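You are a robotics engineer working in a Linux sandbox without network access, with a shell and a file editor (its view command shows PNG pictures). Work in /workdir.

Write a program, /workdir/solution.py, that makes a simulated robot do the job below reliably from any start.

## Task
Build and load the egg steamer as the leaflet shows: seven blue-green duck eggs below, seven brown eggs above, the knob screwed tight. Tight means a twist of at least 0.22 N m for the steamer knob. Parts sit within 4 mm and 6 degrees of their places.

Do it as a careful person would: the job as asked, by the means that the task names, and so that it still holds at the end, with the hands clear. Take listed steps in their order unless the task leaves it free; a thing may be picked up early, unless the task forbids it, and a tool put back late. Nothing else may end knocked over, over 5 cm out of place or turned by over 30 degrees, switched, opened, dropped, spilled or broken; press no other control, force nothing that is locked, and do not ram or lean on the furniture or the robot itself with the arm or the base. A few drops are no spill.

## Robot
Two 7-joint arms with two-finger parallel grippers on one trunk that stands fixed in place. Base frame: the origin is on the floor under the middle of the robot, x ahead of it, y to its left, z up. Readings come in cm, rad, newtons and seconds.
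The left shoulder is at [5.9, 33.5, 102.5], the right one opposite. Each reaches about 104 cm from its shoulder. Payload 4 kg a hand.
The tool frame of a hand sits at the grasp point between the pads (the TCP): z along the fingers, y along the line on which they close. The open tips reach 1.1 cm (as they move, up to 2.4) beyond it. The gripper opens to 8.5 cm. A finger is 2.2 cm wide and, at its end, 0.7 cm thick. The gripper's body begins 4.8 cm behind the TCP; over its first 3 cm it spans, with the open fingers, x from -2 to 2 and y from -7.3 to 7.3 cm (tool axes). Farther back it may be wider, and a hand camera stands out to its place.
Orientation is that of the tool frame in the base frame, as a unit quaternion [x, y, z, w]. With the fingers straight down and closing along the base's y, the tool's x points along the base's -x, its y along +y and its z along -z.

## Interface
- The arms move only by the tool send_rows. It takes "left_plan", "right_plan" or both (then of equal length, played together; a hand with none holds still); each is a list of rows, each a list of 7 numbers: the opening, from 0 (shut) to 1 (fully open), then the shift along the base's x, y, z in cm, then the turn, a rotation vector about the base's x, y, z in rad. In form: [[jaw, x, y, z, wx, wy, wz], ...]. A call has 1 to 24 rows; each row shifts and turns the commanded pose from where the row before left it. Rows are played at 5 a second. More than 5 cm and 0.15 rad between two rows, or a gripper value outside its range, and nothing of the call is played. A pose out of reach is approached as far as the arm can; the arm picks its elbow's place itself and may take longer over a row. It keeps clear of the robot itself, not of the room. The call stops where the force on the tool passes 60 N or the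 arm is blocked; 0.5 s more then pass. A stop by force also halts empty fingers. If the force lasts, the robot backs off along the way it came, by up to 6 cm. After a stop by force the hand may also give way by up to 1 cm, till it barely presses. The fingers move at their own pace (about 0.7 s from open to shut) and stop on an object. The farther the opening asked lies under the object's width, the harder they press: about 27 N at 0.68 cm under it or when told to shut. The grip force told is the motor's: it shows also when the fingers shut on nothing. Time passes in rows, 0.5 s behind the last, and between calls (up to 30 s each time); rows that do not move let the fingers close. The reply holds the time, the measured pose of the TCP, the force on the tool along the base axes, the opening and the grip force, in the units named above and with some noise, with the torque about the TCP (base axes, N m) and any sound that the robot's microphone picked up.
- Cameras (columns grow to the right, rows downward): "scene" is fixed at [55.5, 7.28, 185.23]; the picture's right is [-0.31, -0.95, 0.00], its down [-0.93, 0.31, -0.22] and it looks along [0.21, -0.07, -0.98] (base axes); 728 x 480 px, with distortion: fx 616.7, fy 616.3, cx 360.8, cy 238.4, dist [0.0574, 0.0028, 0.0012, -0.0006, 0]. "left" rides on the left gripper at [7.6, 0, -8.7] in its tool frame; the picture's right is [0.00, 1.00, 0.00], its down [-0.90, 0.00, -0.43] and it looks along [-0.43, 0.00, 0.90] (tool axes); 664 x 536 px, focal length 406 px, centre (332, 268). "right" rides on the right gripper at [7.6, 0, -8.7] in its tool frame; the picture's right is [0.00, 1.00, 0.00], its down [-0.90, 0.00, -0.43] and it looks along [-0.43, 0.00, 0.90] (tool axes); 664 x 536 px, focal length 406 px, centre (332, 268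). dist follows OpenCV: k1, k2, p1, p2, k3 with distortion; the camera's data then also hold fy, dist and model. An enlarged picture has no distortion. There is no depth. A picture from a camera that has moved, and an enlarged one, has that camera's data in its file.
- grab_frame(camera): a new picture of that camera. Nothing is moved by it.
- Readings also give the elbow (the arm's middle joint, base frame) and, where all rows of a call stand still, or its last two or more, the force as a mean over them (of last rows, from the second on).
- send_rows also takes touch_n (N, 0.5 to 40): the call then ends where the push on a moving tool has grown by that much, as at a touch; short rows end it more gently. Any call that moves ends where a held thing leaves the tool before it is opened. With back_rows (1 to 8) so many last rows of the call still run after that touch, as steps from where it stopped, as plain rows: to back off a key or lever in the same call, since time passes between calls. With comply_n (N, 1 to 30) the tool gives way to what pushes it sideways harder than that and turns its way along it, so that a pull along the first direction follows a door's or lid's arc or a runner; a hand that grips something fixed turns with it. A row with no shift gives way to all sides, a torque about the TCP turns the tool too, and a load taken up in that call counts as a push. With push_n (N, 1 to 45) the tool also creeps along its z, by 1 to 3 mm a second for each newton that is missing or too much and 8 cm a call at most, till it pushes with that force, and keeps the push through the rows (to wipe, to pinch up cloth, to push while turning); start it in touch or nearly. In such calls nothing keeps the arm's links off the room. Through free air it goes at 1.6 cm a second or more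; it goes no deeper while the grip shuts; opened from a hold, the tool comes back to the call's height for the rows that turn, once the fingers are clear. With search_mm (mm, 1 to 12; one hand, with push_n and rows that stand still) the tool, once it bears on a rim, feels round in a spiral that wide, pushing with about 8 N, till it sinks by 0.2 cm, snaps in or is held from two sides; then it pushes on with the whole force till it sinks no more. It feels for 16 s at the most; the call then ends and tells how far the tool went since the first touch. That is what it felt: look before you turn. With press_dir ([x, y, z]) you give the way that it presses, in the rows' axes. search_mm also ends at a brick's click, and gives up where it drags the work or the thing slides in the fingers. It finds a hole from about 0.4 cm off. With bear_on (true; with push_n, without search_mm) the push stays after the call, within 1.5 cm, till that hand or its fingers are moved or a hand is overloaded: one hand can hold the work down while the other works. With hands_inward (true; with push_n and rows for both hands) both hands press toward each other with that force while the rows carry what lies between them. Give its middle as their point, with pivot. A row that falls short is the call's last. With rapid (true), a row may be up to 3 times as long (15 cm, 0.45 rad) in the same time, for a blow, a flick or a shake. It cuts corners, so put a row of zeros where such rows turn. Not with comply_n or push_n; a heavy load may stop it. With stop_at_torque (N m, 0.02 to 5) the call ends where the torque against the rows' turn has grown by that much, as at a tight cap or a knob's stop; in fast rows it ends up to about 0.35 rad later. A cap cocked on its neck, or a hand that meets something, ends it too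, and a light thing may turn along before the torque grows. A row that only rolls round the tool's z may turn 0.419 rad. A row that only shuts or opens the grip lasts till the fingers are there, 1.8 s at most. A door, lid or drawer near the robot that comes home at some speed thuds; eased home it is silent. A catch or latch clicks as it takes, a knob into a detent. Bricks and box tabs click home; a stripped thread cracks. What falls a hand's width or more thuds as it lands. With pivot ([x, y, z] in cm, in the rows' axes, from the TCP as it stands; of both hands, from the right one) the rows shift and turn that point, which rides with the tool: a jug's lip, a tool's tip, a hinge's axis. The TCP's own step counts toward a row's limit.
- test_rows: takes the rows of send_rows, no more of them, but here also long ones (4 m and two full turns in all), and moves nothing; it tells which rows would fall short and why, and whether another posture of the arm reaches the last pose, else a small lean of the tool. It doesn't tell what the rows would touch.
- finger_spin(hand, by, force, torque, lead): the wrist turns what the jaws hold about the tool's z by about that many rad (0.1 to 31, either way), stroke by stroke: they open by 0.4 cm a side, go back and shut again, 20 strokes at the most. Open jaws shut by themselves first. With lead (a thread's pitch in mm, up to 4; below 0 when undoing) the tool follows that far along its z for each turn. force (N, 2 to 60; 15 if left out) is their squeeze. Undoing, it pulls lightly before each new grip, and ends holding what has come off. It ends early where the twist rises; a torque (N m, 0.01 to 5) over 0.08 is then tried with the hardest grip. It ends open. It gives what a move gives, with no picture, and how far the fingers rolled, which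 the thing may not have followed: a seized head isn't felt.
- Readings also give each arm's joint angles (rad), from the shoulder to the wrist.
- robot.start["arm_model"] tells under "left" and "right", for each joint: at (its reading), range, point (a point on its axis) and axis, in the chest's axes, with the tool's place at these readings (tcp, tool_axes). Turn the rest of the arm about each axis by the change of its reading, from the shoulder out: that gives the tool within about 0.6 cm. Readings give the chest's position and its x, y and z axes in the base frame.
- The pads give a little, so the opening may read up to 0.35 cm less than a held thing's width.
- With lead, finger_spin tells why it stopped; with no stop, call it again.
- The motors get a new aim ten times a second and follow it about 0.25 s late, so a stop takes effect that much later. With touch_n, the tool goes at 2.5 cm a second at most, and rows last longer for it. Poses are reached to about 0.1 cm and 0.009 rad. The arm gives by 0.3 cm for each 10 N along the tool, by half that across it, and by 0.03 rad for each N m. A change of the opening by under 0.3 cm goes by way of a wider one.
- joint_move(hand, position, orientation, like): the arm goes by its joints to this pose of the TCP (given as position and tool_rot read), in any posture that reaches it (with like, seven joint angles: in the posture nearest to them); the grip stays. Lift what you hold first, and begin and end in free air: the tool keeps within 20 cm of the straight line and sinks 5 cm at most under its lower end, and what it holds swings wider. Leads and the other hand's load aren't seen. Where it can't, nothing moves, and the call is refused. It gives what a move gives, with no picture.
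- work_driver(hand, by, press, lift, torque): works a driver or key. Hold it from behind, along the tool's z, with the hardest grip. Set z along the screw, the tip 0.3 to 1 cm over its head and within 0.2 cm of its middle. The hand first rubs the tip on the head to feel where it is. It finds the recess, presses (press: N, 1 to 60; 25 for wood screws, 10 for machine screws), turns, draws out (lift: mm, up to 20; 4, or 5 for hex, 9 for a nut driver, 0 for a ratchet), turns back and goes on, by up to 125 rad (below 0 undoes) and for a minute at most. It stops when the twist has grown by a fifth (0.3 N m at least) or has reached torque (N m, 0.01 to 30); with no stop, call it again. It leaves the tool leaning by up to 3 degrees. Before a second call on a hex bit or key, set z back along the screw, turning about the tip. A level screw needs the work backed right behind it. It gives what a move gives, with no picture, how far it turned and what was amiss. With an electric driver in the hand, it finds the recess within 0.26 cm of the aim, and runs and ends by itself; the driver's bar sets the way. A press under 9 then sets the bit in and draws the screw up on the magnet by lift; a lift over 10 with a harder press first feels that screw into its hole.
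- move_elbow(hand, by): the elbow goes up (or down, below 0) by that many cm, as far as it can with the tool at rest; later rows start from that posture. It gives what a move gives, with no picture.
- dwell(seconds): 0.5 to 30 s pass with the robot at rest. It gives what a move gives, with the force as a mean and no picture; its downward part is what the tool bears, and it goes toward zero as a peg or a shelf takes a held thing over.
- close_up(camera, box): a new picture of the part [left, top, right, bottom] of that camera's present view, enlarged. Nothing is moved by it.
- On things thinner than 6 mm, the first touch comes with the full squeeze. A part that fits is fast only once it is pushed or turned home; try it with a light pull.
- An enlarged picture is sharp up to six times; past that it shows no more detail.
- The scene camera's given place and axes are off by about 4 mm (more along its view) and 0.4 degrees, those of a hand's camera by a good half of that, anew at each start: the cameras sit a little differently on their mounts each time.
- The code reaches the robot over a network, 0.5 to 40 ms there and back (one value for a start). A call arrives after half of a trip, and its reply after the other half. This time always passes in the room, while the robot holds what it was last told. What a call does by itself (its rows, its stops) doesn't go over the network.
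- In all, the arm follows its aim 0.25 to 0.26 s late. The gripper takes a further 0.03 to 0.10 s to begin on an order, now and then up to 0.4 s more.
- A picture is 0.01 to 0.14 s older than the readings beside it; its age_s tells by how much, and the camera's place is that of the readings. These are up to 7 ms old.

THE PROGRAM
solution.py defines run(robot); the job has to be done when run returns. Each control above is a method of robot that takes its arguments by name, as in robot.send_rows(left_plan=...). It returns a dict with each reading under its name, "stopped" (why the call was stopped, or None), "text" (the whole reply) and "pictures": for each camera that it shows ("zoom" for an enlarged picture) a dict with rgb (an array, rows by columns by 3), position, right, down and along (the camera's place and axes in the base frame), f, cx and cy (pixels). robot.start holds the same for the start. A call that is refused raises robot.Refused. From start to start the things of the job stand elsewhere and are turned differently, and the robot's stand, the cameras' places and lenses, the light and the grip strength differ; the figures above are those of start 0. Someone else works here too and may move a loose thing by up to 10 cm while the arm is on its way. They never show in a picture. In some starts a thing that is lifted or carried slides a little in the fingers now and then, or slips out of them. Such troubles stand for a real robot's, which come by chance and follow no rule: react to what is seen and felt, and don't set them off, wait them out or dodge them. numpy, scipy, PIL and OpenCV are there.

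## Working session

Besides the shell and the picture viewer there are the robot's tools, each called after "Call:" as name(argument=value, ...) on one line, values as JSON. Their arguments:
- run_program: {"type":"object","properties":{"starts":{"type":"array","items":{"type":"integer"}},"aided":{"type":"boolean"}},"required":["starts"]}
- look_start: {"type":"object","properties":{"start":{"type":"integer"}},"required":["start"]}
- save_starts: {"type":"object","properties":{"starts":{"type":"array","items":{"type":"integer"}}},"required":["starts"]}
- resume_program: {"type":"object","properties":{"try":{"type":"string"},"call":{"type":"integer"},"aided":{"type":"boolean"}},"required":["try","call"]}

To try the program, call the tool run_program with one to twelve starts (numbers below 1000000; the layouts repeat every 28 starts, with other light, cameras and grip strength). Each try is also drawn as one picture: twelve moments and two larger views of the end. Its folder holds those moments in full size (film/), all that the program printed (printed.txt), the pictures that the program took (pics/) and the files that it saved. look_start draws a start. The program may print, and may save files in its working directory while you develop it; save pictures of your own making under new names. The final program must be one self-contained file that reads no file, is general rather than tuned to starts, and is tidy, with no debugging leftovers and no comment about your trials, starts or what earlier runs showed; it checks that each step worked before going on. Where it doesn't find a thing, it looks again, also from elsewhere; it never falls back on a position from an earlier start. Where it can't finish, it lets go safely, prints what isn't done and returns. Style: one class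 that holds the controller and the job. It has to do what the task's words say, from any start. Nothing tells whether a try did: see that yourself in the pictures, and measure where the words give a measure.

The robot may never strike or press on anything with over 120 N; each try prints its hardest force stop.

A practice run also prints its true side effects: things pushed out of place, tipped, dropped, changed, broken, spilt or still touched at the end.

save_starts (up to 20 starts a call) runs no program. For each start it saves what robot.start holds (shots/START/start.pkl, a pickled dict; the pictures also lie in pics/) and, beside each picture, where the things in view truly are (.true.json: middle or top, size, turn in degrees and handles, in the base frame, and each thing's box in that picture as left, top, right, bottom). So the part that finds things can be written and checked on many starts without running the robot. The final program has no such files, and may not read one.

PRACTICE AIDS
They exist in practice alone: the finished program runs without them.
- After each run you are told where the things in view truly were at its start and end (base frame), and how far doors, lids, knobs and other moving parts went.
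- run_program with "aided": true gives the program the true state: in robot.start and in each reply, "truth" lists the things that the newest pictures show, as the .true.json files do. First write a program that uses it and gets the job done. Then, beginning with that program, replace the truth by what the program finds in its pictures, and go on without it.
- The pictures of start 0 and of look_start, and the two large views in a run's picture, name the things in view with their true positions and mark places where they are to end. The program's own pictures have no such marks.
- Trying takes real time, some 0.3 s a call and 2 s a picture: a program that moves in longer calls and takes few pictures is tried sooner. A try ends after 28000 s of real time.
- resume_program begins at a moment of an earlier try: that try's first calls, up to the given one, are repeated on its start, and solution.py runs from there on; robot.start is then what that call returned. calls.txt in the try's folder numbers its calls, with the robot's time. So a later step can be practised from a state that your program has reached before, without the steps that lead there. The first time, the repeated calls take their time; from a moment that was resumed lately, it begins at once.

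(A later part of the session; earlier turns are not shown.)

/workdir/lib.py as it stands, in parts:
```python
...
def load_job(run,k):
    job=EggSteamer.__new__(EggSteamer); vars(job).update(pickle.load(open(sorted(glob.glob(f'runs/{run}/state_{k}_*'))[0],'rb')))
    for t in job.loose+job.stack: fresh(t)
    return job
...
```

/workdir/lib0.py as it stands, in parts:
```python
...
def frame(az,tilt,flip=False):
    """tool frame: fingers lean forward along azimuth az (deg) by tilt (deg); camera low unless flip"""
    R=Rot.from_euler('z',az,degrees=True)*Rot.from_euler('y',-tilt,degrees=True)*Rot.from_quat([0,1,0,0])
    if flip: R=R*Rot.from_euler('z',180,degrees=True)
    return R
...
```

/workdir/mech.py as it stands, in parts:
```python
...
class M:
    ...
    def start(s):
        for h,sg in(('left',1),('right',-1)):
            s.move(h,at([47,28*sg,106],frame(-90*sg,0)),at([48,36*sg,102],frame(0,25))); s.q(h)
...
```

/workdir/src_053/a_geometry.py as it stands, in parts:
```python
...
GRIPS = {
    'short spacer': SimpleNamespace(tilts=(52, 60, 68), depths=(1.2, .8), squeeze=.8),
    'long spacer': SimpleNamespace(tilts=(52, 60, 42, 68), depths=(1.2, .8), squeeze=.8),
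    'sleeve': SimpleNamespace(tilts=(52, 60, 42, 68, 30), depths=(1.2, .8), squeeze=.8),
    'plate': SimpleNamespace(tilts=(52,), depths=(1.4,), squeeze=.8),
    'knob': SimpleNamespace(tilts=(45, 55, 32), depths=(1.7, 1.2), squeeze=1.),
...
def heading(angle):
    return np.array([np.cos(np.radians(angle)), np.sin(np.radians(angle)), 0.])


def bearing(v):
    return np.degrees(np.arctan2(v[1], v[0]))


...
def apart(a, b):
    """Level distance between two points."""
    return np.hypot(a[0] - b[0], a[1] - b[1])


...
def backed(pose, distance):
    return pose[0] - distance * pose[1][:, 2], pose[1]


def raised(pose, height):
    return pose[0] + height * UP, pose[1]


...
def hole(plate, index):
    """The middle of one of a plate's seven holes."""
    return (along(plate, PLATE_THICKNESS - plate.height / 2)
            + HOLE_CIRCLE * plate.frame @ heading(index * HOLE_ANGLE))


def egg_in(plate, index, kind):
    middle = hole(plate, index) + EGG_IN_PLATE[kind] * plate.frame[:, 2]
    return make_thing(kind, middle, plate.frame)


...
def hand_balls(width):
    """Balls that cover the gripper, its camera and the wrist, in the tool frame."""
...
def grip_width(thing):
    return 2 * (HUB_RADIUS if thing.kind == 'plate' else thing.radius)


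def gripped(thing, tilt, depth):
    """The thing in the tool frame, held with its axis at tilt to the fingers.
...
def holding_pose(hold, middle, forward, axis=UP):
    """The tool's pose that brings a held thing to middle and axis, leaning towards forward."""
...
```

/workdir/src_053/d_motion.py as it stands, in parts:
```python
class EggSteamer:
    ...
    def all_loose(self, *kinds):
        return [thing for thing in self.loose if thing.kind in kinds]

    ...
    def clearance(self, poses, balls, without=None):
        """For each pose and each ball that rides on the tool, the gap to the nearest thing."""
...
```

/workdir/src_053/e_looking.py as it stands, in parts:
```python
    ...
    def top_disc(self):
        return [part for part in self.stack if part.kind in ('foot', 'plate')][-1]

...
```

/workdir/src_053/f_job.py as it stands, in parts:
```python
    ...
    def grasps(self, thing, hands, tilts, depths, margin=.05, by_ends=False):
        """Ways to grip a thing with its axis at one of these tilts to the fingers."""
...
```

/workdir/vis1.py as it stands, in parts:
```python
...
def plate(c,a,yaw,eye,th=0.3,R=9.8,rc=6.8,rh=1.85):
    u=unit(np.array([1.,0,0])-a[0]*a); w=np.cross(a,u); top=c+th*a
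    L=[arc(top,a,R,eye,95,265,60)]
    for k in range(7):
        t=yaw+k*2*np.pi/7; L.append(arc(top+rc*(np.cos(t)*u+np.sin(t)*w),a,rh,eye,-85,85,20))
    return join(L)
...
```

```bash
cd /workdir; Q=1 W=230 ./lg 055_start27 "duck egg [567] " '1,80'; ./tr 055_start27 12 3 230 | tail -18
```

```text
STEP duck egg 5 t=475.2 wall=213 call=258
 t=478.9 l n=11 [63.74 18.6 83.92] [-2. 35. 0.] F[0.0, 0.2, -0.1] T[0.03, 0.01, -0.01] w5.64 q[ 0.6 0.7 0.3 1.9 0.2 -0. -0.5] e[ 29. 20. 136.] 
 grasp duck egg left cost -1.87 jaw 5.6 hold [-0.17 0. 1.29] tilt 35 of 47
 view 43
 find duck egg score 0.99 at [67.97 18.41 77.83] d [-0.02 0.05 0. ] turn [-0. 0. 4.]
 t=483.5 l n=15 [67.54 18.45 78.87] [-1. 35. -0.] F[0.2, -0.6, -0.5] T[-0.01, -0.02, -0.02] w5.64 q[ 0.5 0.8 0.3 1.8 0.2 -0.1 -0.5] e[ 34. 19. 131.] touch_n: 4 
 t=484.5 l n=1 [67.54 18.35 78.98] [-1. 35. -0.] F[-0.4, 0.4, 1.7] T[0.01, 0.01, 0.03] w4.69 q[ 0.5 0.8 0.3 1.8 0.2 -0.1 -0.5] e[ 34. 19. 131.] 
 t=486.0 l n=5 [67.45 18.48 81.95] [-1. 35. -0.] F[-0.6, -0.3, -0.6] T[-0.02, 0.04, -0.03] w4.69 q[ 0.5 0.7 0.3 1.8 0.2 0. -0.5] e[ 32. 20. 133.] 
 t=488.9 l n=10 [81.56 2.52 86.62] [-49. 32. 1.] F[0.3, 0.2, -0.4] T[-0.03, -0.02, 0.03] w4.69 q[ 0.1 1.1 -0.6 0.8 0.3 0.8 0.5] e[ 44. 30. 120.] 
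 offset -15 cost 4.66
 view 44
 find plate score 0.80 at [91.51 -4.09 78.02] d [-0.04 -0.03 0.02] turn [ 0.07 -1.52 -0.92]
 hold duck egg [-0.31 0. 1.19] score 0.73 -> d [0.05 0.01 0.07] turn [ 0.01 -0.11 0.01]
 t=492.0 l n=6 [85.61 -0.04 83.11] [-51. 33. 2.] F[0.0, -0.9, -1.3] T[-0.01, 0.0, 0.0] w4.69 q[ 0.2 1.3 -0.6 0.5 0.3 0.9 0.5] e[ 46. 26. 113.] 
 t=494.1 l n=8 [85.6 0.15 80.58] [-51. 33. 2.] F[0.0, -0.2, -0.7] T[0.01, 0.0, -0.02] w4.69 q[ 0.2 1.3 -0.6 0.5 0.3 0.8 0.6] e[ 46. 26. 112.] touch_n: 4 
 t=497.8 l n=10 [84.38 -6.01 80.63] [ 1. 33. 2.] F[0.0, 0.6, 1.2] T[0.01, -0.02, -0.01] w4.69 q[ 0.6 1.5 0.1 0. 0.3 1.1 -0.7] e[ 41. 10. 105.] touch_n: 7 [left hand out of reach, approached as fa]
 OFF 0.35 [-0.23 0.26 0.07] [do_step, load_egg]
 t=499.5 l n=6 [84.45 -5.88 80.17] [ 1. 33. 2.] F[0.4, 0.5, 0.8] T[0.02, -0.03, 0.03] w4.69 q[ 0.6 1.5 0.1 0. 0.3 1.2 -0.7] e[ 42. 11. 105.] touch_n: 3 
 OFF 0.43 [-0.16 0.39 0.11] [load_egg, lower]
 t=500.4 l n=1 [84.42 -5.94 80.07] [ 1. 33. 2.] F[0.2, 0.7, 0.6] T[0.02, 0.01, 0.0] w5.16 q[ 0.6 1.5 0.1 0. 0.3 1.1 -0.7] e[ 41. 10. 105.] 
 t=502.2 l n=6 [81.13 -6.32 86.64] [ 1. 33. 2.] F[-0.4, 0.1, -0.2] T[0.03, 0.01, -0.01] w5.16 q[ 0.6 1.2 0.1 0.5 0.3 1. -0.8] e[ 38. 10. 116.] 
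 OFF 0.35 [-0.22 0.26 0.05] [let_go, draw_back]
 view 45
 find duck egg score 0.87 at [84.96 -5.74 78.71] d [-0.11 0.48 -0.21] turn [-0.05 0.01 0. ]
STEP duck egg 6 t=503.2 wall=227 call=277
 t=506.5 l n=10 [71.32 12.07 83.98] [57. 35. -0.] F[0.6, -0.6, -0.4] T[-0.01, 0.03, -0.01] w5.55 q[ 0.7 1.1 0.4 0.9 0.3 1.1 -1.6] e[ 35. 9. 121.] 
 grasp duck egg left cost -1.68 jaw 5.6 hold [-0.17 0. 1.29] tilt 35 of 44
 view 46
 find duck egg score 0.99 at [73.55 15.16 77.83] d [-0.06 -0.19 0. ] turn [-0. 0. 4.]
 t=511.1 l n=15 [73.25 14.82 78.9 ] [57. 35. 0.] F[-0.1, 0.6, -0.1] T[0.01, -0.01, 0.01] w5.55 q[ 0.7 1.2 0.4 0.9 0.3 1.1 -1.6] e[ 37. 9. 118.] touch_n: 4 
 t=512.1 l n=1 [73.26 14.8 78.94] [57. 35. -0.] F[0.2, 0.0, 0.7] T[0.01, -0.04, -0.01] w4.6 q[ 0.7 1.2 0.4 0.9 0.3 1.1 -1.6] e[ 37. 10. 118.] 
 t=513.6 l n=5 [73.25 14.84 81.93] [57. 35. -0.] F[-0.4, 0.0, -0.9] T[0.01, 0.05, -0.01] w4.6 q[ 0.7 1.1 0.4 0.9 0.3 1.1 -1.6] e[ 36. 10. 120.] 
 t=517.6 l n=16 [81.4 2.73 86.66] [-48. 32. -0.] F[1.0, -0.4, -0.3] T[-0.02, -0.01, 0.0] w4.6 q[ 0.1 1.2 -0.7 0.8 0.4 0.8 0.4] e[ 44. 31. 120.] 
 offset -15 cost 4.41
 view 47
 find plate score 0.80 at [91.53 -4.08 78.01] d [0.02 0.01 0.01] turn [ 0.85 -2.22 -4.67]
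 hold duck egg [-0.26 0. 1.17] score 0.65 -> d [0.08 0.02 0.09] turn [-0.01 -0.09 -0.01]
 t=520.6 l n=6 [85.88 0.55 83.08] [-54. 33. 2.] F[1.2, 0.0, -0.7] T[-0.01, 0.01, -0.02] w4.6 q[ 0.2 1.4 -0.7 0.4 0.4 1. 0.6] e[ 47. 26. 111.] 
 t=522.8 l n=8 [85.83 0.36 80.59] [-55. 33. 2.] F[-0.4, 0.0, -0.8] T[-0.01, -0.02, -0.02] w4.6 q[ 0.2 1.4 -0.7 0.4 0.4 0.9 0.6] e[ 47. 27. 110.] touch_n: 4 
 t=526.6 l n=11 [84.34 -6.01 80.57] [-0. 33. 2.] F[-0.3, 0.2, 0.6] T[0.01, -0.02, 0.01] w4.6 q[ 0.6 1.5 0. 0. 0.3 1.1 -0.6] e[ 41. 10. 105.] touch_n: 7 [left hand out of reach, approached as fa]
 OFF 0.32 [-0.22 0.23 0.03] [do_step, load_egg]
 t=528.3 l n=6 [84.4 -5.95 80.02] [-1. 33. 2.] F[1.2, 1.1, 0.6] T[-0.01, -0.02, 0.03] w4.6 q[ 0.6 1.5 0. 0.1 0.3 1.1 -0.7] e[ 42. 11. 106.] touch_n: 3 
 OFF 0.33 [-0.16 0.29 -0.02] [load_egg, lower]
 t=529.2 l n=1 [84.4 -5.95 79.99] [-0. 33. 2.] F[-0.7, 0.5, 0.0] T[-0.02, -0.01, -0.02] w5.23 q[ 0.6 1.5 0. 0.1 0.3 1.1 -0.7] e[ 42. 11. 106.] 
 t=530.9 l n=6 [81.14 -6.28 86.56] [-0. 33. 2.] F[1.0, 0.1, -0.7] T[-0.02, 0.01, 0.02] w5.23 q[ 0.6 1.2 0.1 0.5 0.3 1. -0.7] e[ 39. 11. 116.] 
 OFF 0.33 [-0.18 0.28 -0.02] [let_go, draw_back]
 view 48
 find duck egg score 0.80 at [84.92 -5.93 78.81] d [-0.18 0.27 -0.12] turn [ 0.03 -0.06 -0. ]
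STEP duck egg 7 t=531.9 wall=241 call=296
 t=535.1 l n=10 [71. 18.56 84.02] [49. 35. -0.] F[0.2, -0.6, 0.0] T[-0.05, 0.01, 0.0] w5.65 q[ 0.7 1. 0.4 1.2 0.3 0.8 -1.5] e[ 34. 11. 126.] 
 grasp duck egg left cost -1.71 jaw 5.6 hold [-0.17 0. 1.29] tilt 35 of 38
 view 49
 find duck egg score 0.99 at [73.5 21.42 77.83] d [-0.09 -0.09 -0. ] turn [-0. 0. -4.]
 t=539.7 l n=15 [73.11 20.86 78.88] [50. 35. -0.] F[-0.2, -0.5, 1.2] T[0.01, 0.01, -0.03] w5.65 q[ 0.6 1.1 0.4 1.2 0.3 0.8 -1.5] e[ 36. 12. 122.] touch_n: 4 
 t=541.3 l n=1 [73.12 20.87 78.89] [50. 35. -0.] F[-0.3, 0.0, -0.4] T[-0.01, -0.01, 0.02] w4.68 q[ 0.6 1.1 0.4 1.2 0.3 0.8 -1.5] e[ 36. 12. 122.] 
 t=542.9 l n=5 [73.12 20.92 81.96] [50. 35. -0.] F[-0.4, -0.6, -1.0] T[-0.02, -0.01, 0.01] w4.68 q[ 0.6 1. 0.4 1.2 0.3 0.8 -1.5] e[ 36. 12. 124.] 
 t=546.7 l n=15 [81.33 2.92 86.57] [-48. 32. -1.] F[-0.2, 0.3, -0.9] T[-0.01, 0.0, 0.03] w4.68 q[ 0. 1.2 -0.7 0.8 0.4 0.8 0.4] e[ 45. 32. 119.] 
 offset -15 cost 4.15
 view 50
 find plate score 0.73 at [91.51 -4.08 78. ] d [-0.02 0. -0. ] turn [ 0.48 -0.74 -2.81]
 hold duck egg [-0.06 0. 1.25] score 0.69 -> d [0.05 0.01 0.1 ] turn [0.01 0.05 0.01]
 t=549.7 l n=6 [85.75 0.39 83.1 ] [-52. 32. 0.] F[0.3, -0.8, -0.8] T[-0.03, 0.0, 0.0] w4.68 q[ 0.2 1.4 -0.7 0.3 0.4 1. 0.6] e[ 46. 26. 111.] 
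 t=551.8 l n=8 [85.56 0.63 80.64] [-52. 32. 0.] F[-0.6, 0.7, -1.3] T[-0.03, -0.01, -0.03] w4.68 q[ 0.2 1.4 -0.7 0.4 0.4 0.9 0.6] e[ 47. 27. 110.] touch_n: 4 
 t=556.1 l n=10 [84.09 -5.84 80.53] [ 1. 32. 0.] F[-0.3, 1.4, -1.2] T[-0.01, 0.01, 0.0] w4.68 q[ 0.6 1.4 0.3 0.2 0. 1. -0.6] e[ 40. 10. 109.] touch_n: 7 
 OFF 0.46 [-0.28 0.35 -0.1 ] [do_step, load_egg]
 t=557.8 l n=6 [84.21 -5.86 80.12] [ 1. 32. 0.] F[-0.3, 0.4, 0.5] T[0.02, 0.0, 0.05] w4.68 q[ 0.6 1.4 0.3 0.2 0. 1. -0.6] e[ 41. 10. 108.] touch_n: 3 
 OFF 0.37 [-0.16 0.33 -0.01] [load_egg, lower]
 t=558.7 l n=1 [84.19 -5.89 80.12] [ 1. 32. 0.] F[1.0, -0.3, -0.3] T[-0.03, -0.01, 0.01] w5.16 q[ 0.6 1.4 0.3 0.2 0. 1.1 -0.6] e[ 41. 10. 108.] 
 t=560.4 l n=6 [80.92 -6.18 86.77] [ 1. 32. 0.] F[0.1, 0.4, 0.2] T[-0.05, 0.01, 0.01] w5.16 q[ 0.7 1.2 0.3 0.5 0. 1. -0.7] e[ 37. 9. 117.] 
 OFF 0.31 [-0.25 0.17 0.06] [let_go, draw_back]
 view 51
 find duck egg score 0.81 at [84.89 -5.82 78.82] d [-0.19 0.34 -0.22] turn [ 0.04 -0.09 -0. ]
 OFF 0.27 [ 0.05 0.27 -0.03] [do_job, make_safe]
--
 view 85
 find rod score 0.80 at [91.5 -4.07 83.12] d [-0.02 -0.07 -0. ] turn [-0. -0. -0.]
 t=897.5 l n=6 [90.65 -3.64 97.72] [-23. 55. -1.] F[-1.5, 0.1, 3.6] T[0.01, 0.02, 0.0] w2.04 q[ 0.3 1.1 -0.4 0.8 0.6 0.4 -0.3] e[ 42. 23. 122.] 
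 OFF 0.43 [0.01 0.03 0.43] [thread, start_on_rod]
 t=898.8 l n=16 [90.66 -3.78 97.68] [-23. 55. -1.] F[0.0, -0.6, 0.8] T[0.01, 0.05, 0.01] w2.04 q[ 0.3 1.1 -0.4 0.8 0.6 0.4 -0.3] e[ 42. 23. 123.] touch_n: 2.5 [STOP 4 e ]
 t=915.9 l n=3 [90.34 -3.82 97.62] [-23. 55. -1.] F[0.0, -0.9, 4.7] T[-0.08, -0.02, 0.01] w2.04 q[ 0.3 1.1 -0.4 0.8 0.6 0.4 -0.3] e[ 41. 23. 123.] push_n: 4, search_mm: 3, press_dir: [0, 0, -1] [the left tool went since the first 
 t=917.1 l n=17 [90.33 -3.76 97.62] [-23. 55. -1.] F[-0.1, 0.1, 1.6] T[-0.01, 0.01, 0.01] w2.04 q[ 0.3 1.1 -0.3 0.8 0.6 0.4 -0.3] e[ 41. 23. 123.] touch_n: 2.5 [STOP 3 e ]
 t=928.3 l n=3 [90.3 -3.49 91.82] [-23. 54. -1.] F[0.6, 0.1, 1.3] T[0.03, -0.01, 0.0] w2.04 q[ 0.3 1.1 -0.3 0.8 0.6 0.3 -0.4] e[ 42. 22. 121.] push_n: 4, search_mm: 3, press_dir: [0, 0, -1] [the left tool went since the first touc
 t=929.4 l n=3 [90.3 -3.49 91.81] [-23. 54. -1.] F[-0.8, 0.2, 3.3] T[0.06, 0.03, 0.0] w2.04 q[ 0.3 1.1 -0.3 0.8 0.6 0.3 -0.4] e[ 42. 22. 121.] touch_n: 7, comply_n: 1.2 
 t=931.2 l n=13 [90.39 -3.51 91.78] [-23. 55. -1.] F[-0.7, 0.3, 0.6] T[-0.02, -0.03, 0.02] w2.04 q[ 0.3 1.1 -0.3 0.9 0.6 0.2 -0.4] e[ 42. 22. 121.] touch_n: 3.5 [STOP 6 e ]
 t=932.6 l n=13 [90.32 -3.45 91.79] [-22. 55. -1.] F[-0.2, -0.9, 1.7] T[-0.05, -0.06, 0.0] w2.04 q[ 0.3 1.1 -0.3 0.8 0.6 0.3 -0.4] e[ 42. 22. 121.] touch_n: 3.5 [STOP 4 e ]
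 t=934.2 l n=13 [90.33 -3.46 91.79] [-22. 55. -1.] F[0.0, -0.3, 0.6] T[0.0, -0.02, -0.05] w2.04 q[ 0.3 1.1 -0.3 0.8 0.6 0.3 -0.4] e[ 42. 22. 121.] touch_n: 3.5 [STOP 6 e ]
TROUBLE RuntimeError: the sleeve does not reach its seat last fit rod [91.5 -4.07 83.12] 0.8 [do_job, do_step, thread]
 t=936.7 l n=10 [90.39 -3.49 98.66] [-22. 55. -1.] F[0.4, 0.4, -1.0] T[0.04, 0.03, 0.01] w2.04 q[ 0.3 1.1 -0.4 0.8 0.5 0.4 -0.3] e[ 41. 23. 123.] 
 t=940.2 l n=10 [ 73.45 -14.89 81. ] [-36. 52. 1.] F[-1.0, -0.2, -1.0] T[-0.01, 0.01, -0.04] w2.04 q[ 0.7 1.1 0.1 1.3 0.5 -0.2 -0.6] e[ 35. 10. 123.] 
 t=942.6 l n=13 [ 73.51 -14.96 79.41] [-36. 52. -0.] F[0.4, 0.3, 1.8] T[-0.08, -0.03, -0.04] w2.04 q[ 0.7 1.1 0.2 1.3 0.4 -0.2 -0.5] e[ 35. 10. 122.] touch_n: 3 [STOP 9 e ]
```

```bash
cd /workdir; Q=1 W=230 ./lg 055_start21 "knob" '1,24'; cat > tmp/show.py <<'EOF'
def run(robot):
    print(robot.start['text'])
    r = robot.grab_frame(camera='left')
    r = robot.close_up(camera='scene', box=[200, 50, 520, 300])
EOF
cp tmp/show.py solution.py
```

```text
STEP knob 19 t=815.4 wall=390 call=491
 t=819.6 r n=13 [ 71.88 -33.74 81.91] [-0. 32. 0.] F[0.0, 0.0, -0.4] T[-0.03, 0.0, 0.01] w5.14 q[ 0. 0.8 0.1 1.7 -0.4 0.2 0.4] e[ 36. -33. 132.] 
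 grasp knob right cost -2.20 jaw 5.1 hold [-0.48 0. 1.58] tilt 32 of 36
 view 77
 find knob score 0.94 at [ 75.38 -33.74 75.15] d [-0.04 -0.03 -0. ] turn [-0. -0. -4.]
 t=824.3 r n=15 [ 74.96 -33.73 76.78] [-0. 32. -0.] F[-0.3, 0.1, -0.1] T[0.01, 0.01, -0.02] w5.14 q[ 0. 0.9 0.1 1.6 -0.4 0.1 0.4] e[ 40. -33. 128.] touch_n: 4 
 t=825.2 r n=1 [ 74.95 -33.73 76.78] [-0. 32. -0.] F[0.2, -0.5, -0.7] T[-0.03, 0.03, -0.04] w3.58 q[ 0. 0.9 0.1 1.6 -0.4 0.1 0.4] e[ 40. -33. 128.] 
 t=826.7 r n=5 [ 74.91 -33.71 79.88] [-0. 32. -0.] F[-0.6, 0.4, -1.6] T[0.05, -0.05, 0.02] w3.58 q[ 0. 0.9 0.1 1.6 -0.4 0.2 0.4] e[ 38. -32. 130.] 
TROUBLE RuntimeError: no pose for this step can be reached last fit knob [ 75.38 -33.74 75.15] 0.94 [do_job, do_step, start_knob, start_on_rod, go_to_best]
 t=828.6 r n=1 [ 75.02 -33.75 79.75] [-0. 32. -0.] F[0.3, -0.3, 0.7] T[-0.03, 0.0, -0.02] w3.58 q[ 0. 0.9 0.1 1.6 -0.4 0.2 0.4] e[ 38. -32. 130.] 
 t=832.1 r n=13 [ 74.99 -33.68 76.78] [ 0. 32. 0.] F[-0.7, -0.7, 0.6] T[0.0, 0.0, -0.02] w3.58 q[ 0. 0.9 0. 1.6 -0.4 0.1 0.4] e[ 40. -33. 128.] touch_n: 3 [STOP 13 c]
 t=833.0 r n=1 [ 74.99 -33.68 76.77] [ 0. 32. 0.] F[0.3, 0.5, 0.1] T[0.03, -0.04, 0.0] w4.48 q[ 0. 0.9 0. 1.6 -0.4 0.1 0.4] e[ 40. -33. 128.] 
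 t=834.8 r n=6 [ 71.83 -33.72 83.4 ] [ 0. 32. 0.] F[-0.4, -0.8, -0.5] T[0.06, 0.01, -0.02] w4.48 q[ 0. 0.7 0.1 1.7 -0.4 0.2 0.4] e[ 35. -32. 133.] 
 t=835.7 r n=1 [ 71.83 -33.71 83.4 ] [ 0. 32. 0.] F[-0.6, -0.2, -0.5] T[-0.01, 0.02, 0.0] w5.27 q[ 0. 0.7 0.1 1.7 -0.4 0.2 0.4] e[ 35. -32. 133.] 
 t=837.4 r n=6 [ 69.75 -33.67 86.78] [ 0. 32. -0.] F[-0.5, -0.4, -1.3] T[-0.04, 0.01, -0.04] w5.27 q[ 0.1 0.7 0.1 1.7 -0.4 0.2 0.4] e[ 32. -32. 136.] 
 t=841.0 r n=14 [ 43.94 -19.96 120.01] [ 0. 40. 0.] F[1.0, 0.6, -0.4] T[-0.02, -0.02, -0.02] w8.48 q[ 1. -0.2 0.3 1.8 0.6 1.1 -0.8] e[ 1. -41. 143.] 
 view 78
 t=846.1 joint r n=0 [ 38.02 -43.02 97.97] [-0. 0. -0.] F[0.3, 0.5, 0.5] T[0.01, 0.0, -0.04] w8.48 q[-0.2 0.1 0.1 1.9 -0. 1.1 0.3] e[ 12. -35. 144.] hand: right 
 t=849.1 l n=11 [ 44.08 19.93 119.99] [ 0. 40. -0.] F[0.6, 0.6, -0.2] T[-0.01, 0.04, 0.03] w8.53 q[-0.4 -0.3 -0.7 1.8 0. 0.9 -0.3] e[ -6. 29. 143.] 
 view 79
 t=859.0 joint l n=0 [37.95 43.05 97.97] [ 0. 0. -0.] F[0.1, -0.8, 0.3] T[-0.02, -0.02, -0.01] w8.53 q[-0.3 0.1 0. 1.9 -0. 1.1 0.3] e[ 11. 35. 144.] hand: left 
 t=865.0 l n=22 [ 68.59 -26.98 84.51] [-44. 65. -0.] F[-0.5, 0.2, -0.7] T[0.02, 0.01, -0.02] w8.53 q[ 0.9 1.1 0.3 1.3 0.3 -0.4 -0.5] e[ 29. 3. 121.] 
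 view 80
 speck unknown [ 75.5 -33.75 77.15] [(knob, 0.0, 75.4, 0.8), (knob, 25.0, 76.1, 0.68), (knob, 90.0, 76.1, 0.38)]
```

Call:
resume_program(try="054_start27", call=299)

```text
start 27: the program ran to its end; ended at 555 s after 2 calls; force stops 0; side effects: er duck6 is still touched; picture: runs/056_start27/film.png
truly, at the start (base frame, cm): steamer foot middle [91.6, -4.1, 83.1], turned -113.0 degrees; short spacer middle [63.1, -8.5, 75.1], turned -37.0 degrees; duck egg middle [68.1, 30.8, 77.8], turned 9.0 degrees; duck egg middle [68.1, 24.6, 77.8], turned -9.0 degrees; duck egg middle [68.1, 18.4, 77.8], turned 9.0 degrees; duck egg middle [68.1, 12.2, 77.8], turned 24.0 degrees; duck egg middle [73.7, 27.7, 77.9], turned 6.0 degrees; duck egg middle [73.7, 21.5, 77.8], turned 180.0 degrees; duck egg middle [73.7, 15.3, 77.9], turned -6.0 degrees; egg plate middle [92.8, 25.9, 75.0], turned -84.0 degrees; long spacer middle [62.0, 18.5, 76.7], turned 179.0 degrees; hen egg middle [66.1, -24.5, 77.4], turned 88.0 degrees; hen egg middle [65.9, -30.7, 77.5], turned -44.0 degrees; hen egg middle [65.8, -36.9, 77.5], turned 41.0 degrees; hen egg middle [65.6, -43.1, 77.4], turned -148.0 degrees; hen egg middle [71.6, -27.8, 77.5], turned 18.0 degrees
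truly, at the end (base frame, cm): steamer foot middle [91.6, -4.1, 83.1], turned -113.0 degrees; duck egg middle [98.1, -6.1, 78.5], turned 159.0 degrees; duck egg middle [94.2, -10.4, 78.4], turned 147.0 degrees; duck egg middle [88.2, -10.0, 78.6], turned 135.0 degrees; duck egg middle [97.2, -0.3, 78.8], turned 108.0 degrees; duck egg middle [73.6, 27.6, 77.9], turned 73.0 degrees; duck egg middle [73.6, 21.4, 77.8], turned -61.0 degrees; duck egg middle [84.8, -5.4, 79.6], turned 163.0 degrees; egg plate middle [91.6, -4.1, 78.0], turned -133.0 degrees; long spacer middle [62.0, 18.5, 76.7], turned 179.0 degrees; hen egg middle [66.1, -24.5, 77.4], turned 88.0 degrees; hen egg middle [65.9, -30.7, 77.5], turned -44.0 degrees; hen egg middle [65.8, -36.9, 77.5], turned 41.0 degrees; hen egg middle [65.6, -43.1, 77.4], turned -148.0 degrees; hen egg middle [71.6, -27.8, 77.5], turned 18.0 degrees; hen egg middle [71.5, -34.0, 77.4], turned 179.0 degrees
t: 554.9
left_position: [84.24, -5.45, 80.84]
left_tool_rot: [0.961, 0.01, 0.275, -0.013]
left_wrist_force: [0.5, 0.3, -0.2]
left_wrist_torque: [-0.02, -0.01, -0.03]
left_gripper_width: 4.59
left_grip_force: 10.0
left_joint angles: [0.579, 1.484, 0.616, 0.042, -0.278, 1.173, -0.635]
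left_elbow: [41.61, 10.63, 105.8]
left hand out of reach, approached as far as the arm can: row 8 (row 8: joint 4 at its end (1 is at the shoulder); short by 0.6 cm and 0.07 rad)
right_position: [38.0, -42.96, 98.02]
right_tool_rot: [1.0, 0.002, 0.0, 0.0]
right_wrist_force: [-0.4, -0.9, -0.1]
right_wrist_torque: [0.04, 0.0, -0.02]
right_gripper_width: 8.52
right_grip_force: 0.1
right_joint angles: [-0.265, 0.141, 0.047, 1.934, -0.007, 1.066, 0.319]
right_elbow: [11.57, -35.21, 143.88]
left joints allow a turn about the tool's z of: [3.665, -2.443]
chest position: [-0.01, 0.0, 102.48]
chest axes: [[1.0, 0.0, 0.0], [0.0, 1.0, 0.0], [0.0, 0.0, 1.0]]
```

```bash
cd /workdir; ./mk; cat tmp/t_plan.py | head -80; cat off.py; ls shots | tr '\n' ' '; Q=1 W=230 ./lg 055_start27 "knob" '1,24';  Q=1 W=230 ./lg 055_start27 "tight" '1,14'
```

```text
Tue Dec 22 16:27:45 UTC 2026
from lib import *
class R: pass
def job_from(run,n,s):
    d=load_view(run,n); r=R(); r.start=pickle.load(open(f'shots/{s}/start.pkl','rb')); j=EggSteamer(r); j.loose=[t for t in d.loose if t.kind!='unknown']; j.stack=d.stack; return j,d
if __name__=='__main__':
    j,d=job_from('014_start4',13,4)
    for t in j.loose:
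        if t.kind in GRIPS:
            t0=time.time(); o=sorted(j.grasps(t,SIDES if t.kind not in EGG_IN_TRAY else ['left' if t.middle[1]>0 else 'right'],*GRIPS[t.kind][:2]),key=lambda o:o.cost); b=o[0]
            print(t.kind,t.middle,sum(p.cost<np.inf for p in o),len(o),b.hand,round(b.cost,2),tool_angles(b.pose[1]),b.hold.middle,round(b.jaw,1),round(time.time()-t0,1))
import numpy as np, cv2, pickle, json
def start_pic(s):
    p=dict(pickle.load(open(f'shots/{s}/start.pkl','rb'))['pictures']['scene'])
    K=np.array([[p['f'],0,p['cx']-.5],[0,p.get('fy',p['f']),p['cy']-.5],[0,0,1]]); K2=K.copy(); K2[1,1]=p['f']
    p['rgb']=cv2.undistort(p['rgb'],K,np.array(p.get('dist',[0]*5),float),None,K2); return p
def start_truth(s):
    out={}
    for c in['scene','left','right']:
        for t in json.load(open(f'shots/{s}/pics/000_{c}.true.json'))['things']: out[(t['name'],tuple(t['centre']))]=t
    return list(out.values())
0 1 10 11 112 113 114 115 116 117 118 119 12 120 121 122 123 124 125 13 140 141 142 143 144 145 146 147 148 149 150 151 152 153 168 169 170 171 172 173 174 175 176 177 178 179 2 3 4 5 6 7 8 9 STEP knob 19 t=1105.4 wall=567 call=632
 t=1110.5 r n=15 [58.68 -3.25 80.81] [ 4. 45. 0.] F[0.3, -0.9, -0.5] T[-0.04, -0.02, 0.03] w5.15 q[ 1.2 0.9 0.8 2. 0.2 -0.2 -1. ] e[ 18. -1. 127.] 
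 grasp knob right cost -2.78 jaw 5.1 hold [-0.57 0. 1.52] tilt 45 of 164
 view 101
 find knob score 0.60 at [63.46 -2.88 75.15] d [-0.02 -0. -0. ] turn [-0. 0. 4.]
 t=1115.1 r n=15 [62.74 -2.99 76.66] [ 4. 45. 0.] F[-0.3, -0.1, 0.1] T[-0.01, 0.0, 0.01] w5.15 q[ 1.1 1. 0.7 1.9 0.2 -0.2 -1. ] e[ 22. 0. 123.] touch_n: 4 
 t=1116.2 r n=1 [62.74 -3. 76.68] [ 4. 45. 0.] F[0.7, 0.1, 0.8] T[0.03, -0.01, 0.01] w3.56 q[ 1.1 1. 0.7 1.9 0.2 -0.2 -1. ] e[ 22. 0. 123.] 
 t=1117.7 r n=5 [62.65 -2.89 79.6 ] [ 4. 45. 0.] F[-1.2, -0.2, -0.5] T[0.0, 0.01, 0.02] w3.56 q[ 1.1 1. 0.7 1.9 0.2 -0.2 -1. ] e[ 21. -2. 126.] 
 t=1121.2 r n=10 [84.9 -9.47 96.17] [39. 45. 0.] F[0.5, -0.3, -0.8] T[0.03, 0.01, -0.01] w3.56 q[-0.2 1.1 -1. 1. 0.7 0.6 0.2] e[ 42. -41. 122.] 
 view 102
 hold knob [-0.57 0. 1.59] score 0.86 -> d [ 0.02 -0.04 -0.07] turn [-0.03 0.13 -0.03]
 view 103
 find rod score 0.92 at [91.53 -4.05 83.13] d [0.03 0. 0. ] turn [ 0. -0. 0.]
 t=1125.0 r n=6 [91.1 -4.55 95.55] [39. 45. 0.] F[-0.2, 0.2, -0.7] T[0.0, -0.03, -0.01] w3.56 q[ 0. 1.3 -1. 0.5 0.7 0.8 0.3] e[ 46. -32. 116.] 
 t=1126.6 r n=10 [91.11 -4.66 94.99] [39. 45. 0.] F[0.1, -0.4, 1.4] T[0.01, -0.01, -0.04] w3.56 q[ 0. 1.3 -1. 0.5 0.7 0.8 0.3] e[ 46. -32. 116.] touch_n: 2.5 [STOP 5 ce]
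 t=1129.5 r n=3 [90.96 -4.58 94.41] [39. 45. 0.] F[0.9, 0.4, 0.5] T[-0.02, -0.01, 0.0] w3.56 q[ 0. 1.3 -1. 0.5 0.7 0.8 0.3] e[ 46. -33. 116.] push_n: 4, search_mm: 3, press_dir: [0, 0, -1] [the right tool went since the first touc
 t=1132.2 r n=10 [90.75 -3.92 94.43] [-16. 46. 1.] F[10.9, 4.3, -1.6] T[-0.06, -0.04, 0.08] w3.56 q[ 0.5 1.4 -0.2 0. 0.8 1.2 -0.8] e[ 43. -14. 111.] stop_at_torque: 0.13 
 t=1134.0 r n=1 [90.79 -3.9 94.39] [-16. 46. 1.] F[-0.4, -0.2, 0.2] T[-0.02, 0.0, 0.0] w4.99 q[ 0.5 1.4 -0.2 0. 0.8 1.2 -0.9] e[ 43. -14. 111.] 
 t=1135.8 r n=6 [ 86.63 -2.8 100.14] [-16. 45. 0.] F[-0.7, -0.3, -0.6] T[0.0, -0.03, 0.0] w4.99 q[ 0.5 1.1 -0.2 0.4 0.8 1.1 -1. ] e[ 40. -15. 120.] 
 t=1135.8 grab_frame scene
 t=1140.5 r n=19 [ 38.02 -42.98 97.98] [-0. 0. -0.] F[-0.8, -0.8, -0.2] T[-0.02, 0.03, 0.01] w4.99 q[-0.6 0.2 -0.3 1.9 0.1 1.1 0.2] e[ 11. -37. 144.] 
STEP tightening 20 t=1140.5 wall=591 call=654
 t=1144.9 r n=18 [86.49 -5.84 97.67] [19. 50. -0.] F[-0.4, -0.3, 0.2] T[0.0, -0.04, 0.0] w4.99 q[ 0.2 0.9 -0.2 1.1 0.5 0.3 -0.3] e[ 38. -26. 129.] 
 view 104
 find knob score 0.80 at [91.48 -4.08 92.94] d [0.02 0.02 0. ] turn [-0. 0. 0.]
 t=1149.5 r n=15 [91.07 -4.28 93.86] [19. 50. -0.] F[0.0, 0.1, -0.5] T[-0.01, 0.0, 0.03] w4.99 q[ 0.2 1.1 -0.3 0.8 0.4 0.4 -0.3] e[ 42. -25. 123.] touch_n: 4 
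 t=1150.4 r n=1 [91.07 -4.29 93.86] [19. 50. -0.] F[-0.2, 0.1, -0.1] T[-0.01, -0.01, 0.0] w4.47 q[ 0.2 1.1 -0.3 0.8 0.4 0.4 -0.3] e[ 42. -25. 123.] 
 t=1152.3 r n=7 [91.2 -4.47 93.88] [49. 50. 0.] F[0.2, 0.4, 0.6] T[-0.02, 0.0, 0.03] w4.47 q[-0. 1.3 -1.1 0.5 0.6 0.8 0.7] e[ 47. -35. 113.] 
 t=1153.3 r n=1 [91.21 -4.49 93.88] [49. 50. 0.] F[1.1, -0.7, -0.7] T[0.0, 0.01, -0.01] w3.51 q[-0. 1.3 -1.1 0.5 0.6 0.8 0.7] e[ 47. -35. 113.] 
 t=1156.0 r n=10 [91.04 -3.97 93.88] [-12. 50. 0.] F[2.6, 1.8, 0.1] T[0.05, 0.05, 0.06] w3.51 q[ 0.6 1.2 0.4 0.5 0.3 0.8 -0.9] e[ 39. -12. 118.] stop_at_torque: 0.13 
 t=1156.9 r n=1 [90.95 -4.02 93.91] [-12. 50. 0.] F[0.4, 0.6, 0.9] T[-0.01, -0.01, -0.01] w4.45 q[ 0.6 1.2 0.4 0.5 0.3 0.8 -0.9] e[ 39. -12. 118.] 
 t=1159.6 r n=10 [91.17 -4.52 93.88] [49. 50. 0.] F[-0.3, 0.0, 0.4] T[-0.04, 0.03, 0.0] w4.45 q[-0. 1.3 -0.9 0.5 0.3 0.8 0.7] e[ 46. -34. 114.] 
 t=1160.5 r n=1 [91.18 -4.54 93.88] [49. 50. 0.] F[-0.1, -0.2, 0.0] T[-0.01, 0.0, 0.03] w3.57 q[-0. 1.3 -0.9 0.5 0.3 0.8 0.7] e[ 46. -34. 114.] 
 t=1163.2 r n=10 [90.99 -3.96 93.84] [-11. 50. 0.] F[2.2, 1.6, 1.1] T[0.08, 0.0, 0.07] w3.57 q[ 0.6 1.2 0.6 0.5 0.1 0.8 -0.8] e[ 39. -10. 117.] stop_at_torque: 0.13 
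 t=1164.1 r n=1 [90.91 -4.05 93.85] [-11. 50. 0.] F[-0.4, -0.4, 0.4] T[-0.04, 0.0, 0.0] w4.49 q[ 0.6 1.2 0.6 0.5 0.1 0.8 -0.8] e[ 39. -10. 117.] 
```

```bash
cd /workdir; cat > tmp/t_tilt.py <<'EOF'
from lib import *
for k,kind,hand in ((2,'duck egg','left'),(5,'duck egg','left'),(8,'duck egg','left'),(11,'hen egg','right'),(14,'hen egg','right'),(17,'hen egg','right')):
    j=load_job('055_start27',k); plate=j.top_disc(); last=len(plate.eggs)==6
    index=min(set(range(7))-set(plate.eggs),key=lambda i:apart(hole(plate,i),j.shoulder[hand]))
    egg=egg_in(plate,index,kind); inward=bearing(plate.middle-egg.middle)
    for tilt in (35,42,48,54):
        for depth in (GRIPS[kind].depths[-1:] if last else GRIPS[kind].depths[:1]):
            hold=gripped(egg,tilt,depth)
            g=[]
            for off in range(-25,26,5):
                pose=holding_pose(hold,egg.middle,heading(inward+off),egg.frame[:,2])
                g.append(j.clearance([pose,backed(pose,2),raised(pose,3)],hand_balls(grip_width(egg)+.5)).min())
            o=[g_ for e in j.all_loose(kind) for g_ in j.grasps(e,[hand],(tilt,),(depth,))]
            c=np.array([p.cost for p in o])
            print(k,kind,tilt,depth,hold.middle,np.array(g),'pick',(c<np.inf).sum(),c.min().round(2))
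EOF
./py tmp/t_tilt.py
```

```text
2 duck egg 35 1.5 [-0.17  0.    1.29] [0.48 0.48 0.48 0.48 0.48 0.48 0.48 0.48 0.48 0.48 0.48] pick 8 -1.76
2 duck egg 42 1.5 [-0.2  0.   1.3] [0.48 0.48 0.48 0.48 0.48 0.48 0.48 0.48 0.48 0.48 0.48] pick 8 -1.73
2 duck egg 48 1.5 [-0.28  0.    1.32] [0.54 0.54 0.54 0.54 0.54 0.54 0.54 0.54 0.54 0.54 0.54] pick 8 -1.86
2 duck egg 54 1.5 [-0.46  0.    1.37] [0.71 0.71 0.71 0.71 0.71 0.71 0.71 0.71 0.71 0.71 0.71] pick 8 -2.15
5 duck egg 35 1.5 [-0.17  0.    1.29] [ 0.48  0.48  0.48  0.37  0.24  0.14 -0.02 -0.19 -0.3  -0.35 -0.34] pick 16 -1.87
5 duck egg 42 1.5 [-0.2  0.   1.3] [ 0.48  0.48  0.48  0.38  0.25  0.15  0.02 -0.16 -0.28 -0.35 -0.35] pick 13 -1.85
5 duck egg 48 1.5 [-0.28  0.    1.32] [ 0.54  0.54  0.54  0.39  0.25  0.15  0.04 -0.14 -0.27 -0.34 -0.35] pick 11 -1.95
5 duck egg 54 1.5 [-0.46  0.    1.37] [ 0.71  0.71  0.57  0.39  0.26  0.16  0.06 -0.12 -0.25 -0.33 -0.34] pick 8 -2.16
8 duck egg 35 1.0 [0.24 0.   1.58] [-0.33 -0.23 -0.09  0.11  0.33  0.45  0.33  0.13 -0.07 -0.22 -0.32] pick 13 -1.13
8 duck egg 42 1.0 [0.17 0.   1.64] [-0.32 -0.22 -0.06  0.14  0.33  0.46  0.34  0.16 -0.04 -0.21 -0.31] pick 13 -1.12
8 duck egg 48 1.0 [0.09 0.   1.66] [-0.32 -0.21 -0.04  0.16  0.34  0.46  0.35  0.18 -0.03 -0.2  -0.31] pick 13 -1.09
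8 duck egg 54 1.0 [-0.03  0.    1.68] [-0.31 -0.2  -0.03  0.17  0.34  0.46  0.35  0.19 -0.02 -0.19 -0.31] pick 13 -1.21
11 hen egg 35 1.6 [-0.49  0.    1.63] [0.48 0.48 0.48 0.48 0.48 0.48 0.48 0.48 0.48 0.48 0.48] pick 58 -1.92
11 hen egg 42 1.6 [-0.55  0.    1.59] [0.48 0.48 0.48 0.48 0.48 0.48 0.48 0.48 0.48 0.48 0.48] pick 33 -1.89
11 hen egg 48 1.6 [-0.61  0.    1.53] [0.47 0.47 0.47 0.47 0.47 0.47 0.47 0.47 0.47 0.47 0.47] pick 19 -1.83
11 hen egg 54 1.6 [-0.65  0.    1.44] [0.46 0.46 0.46 0.46 0.46 0.46 0.46 0.46 0.46 0.46 0.46] pick 15 -1.73
14 hen egg 35 1.6 [-0.49  0.    1.63] [ 0.01 -0.    0.02  0.1   0.24  0.4   0.46  0.48  0.48  0.48  0.48] pick 39 -1.92
14 hen egg 42 1.6 [-0.55  0.    1.59] [0.01 0.01 0.05 0.14 0.27 0.41 0.48 0.48 0.48 0.48 0.48] pick 24 -1.89
14 hen egg 48 1.6 [-0.61  0.    1.53] [0.   0.02 0.06 0.15 0.3  0.42 0.47 0.47 0.47 0.47 0.47] pick 18 -1.83
14 hen egg 54 1.6 [-0.65  0.    1.44] [0.   0.02 0.06 0.16 0.31 0.43 0.46 0.46 0.46 0.46 0.46] pick 16 -1.73
17 hen egg 35 1.25 [-0.2   0.    1.83] [0.02 0.06 0.15 0.29 0.48 0.48 0.47 0.28 0.14 0.05 0.02] pick 13 -1.56
17 hen egg 42 1.25 [-0.29  0.    1.83] [0.03 0.08 0.18 0.33 0.48 0.48 0.48 0.32 0.17 0.07 0.02] pick 13 -1.54
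17 hen egg 48 1.25 [-0.37  0.    1.79] [0.03 0.09 0.2  0.35 0.47 0.47 0.47 0.34 0.19 0.08 0.03] pick 13 -1.48
17 hen egg 54 1.25 [-0.44  0.    1.73] [0.03 0.09 0.2  0.36 0.46 0.46 0.46 0.35 0.19 0.09 0.03] pick 13 -1.36
```

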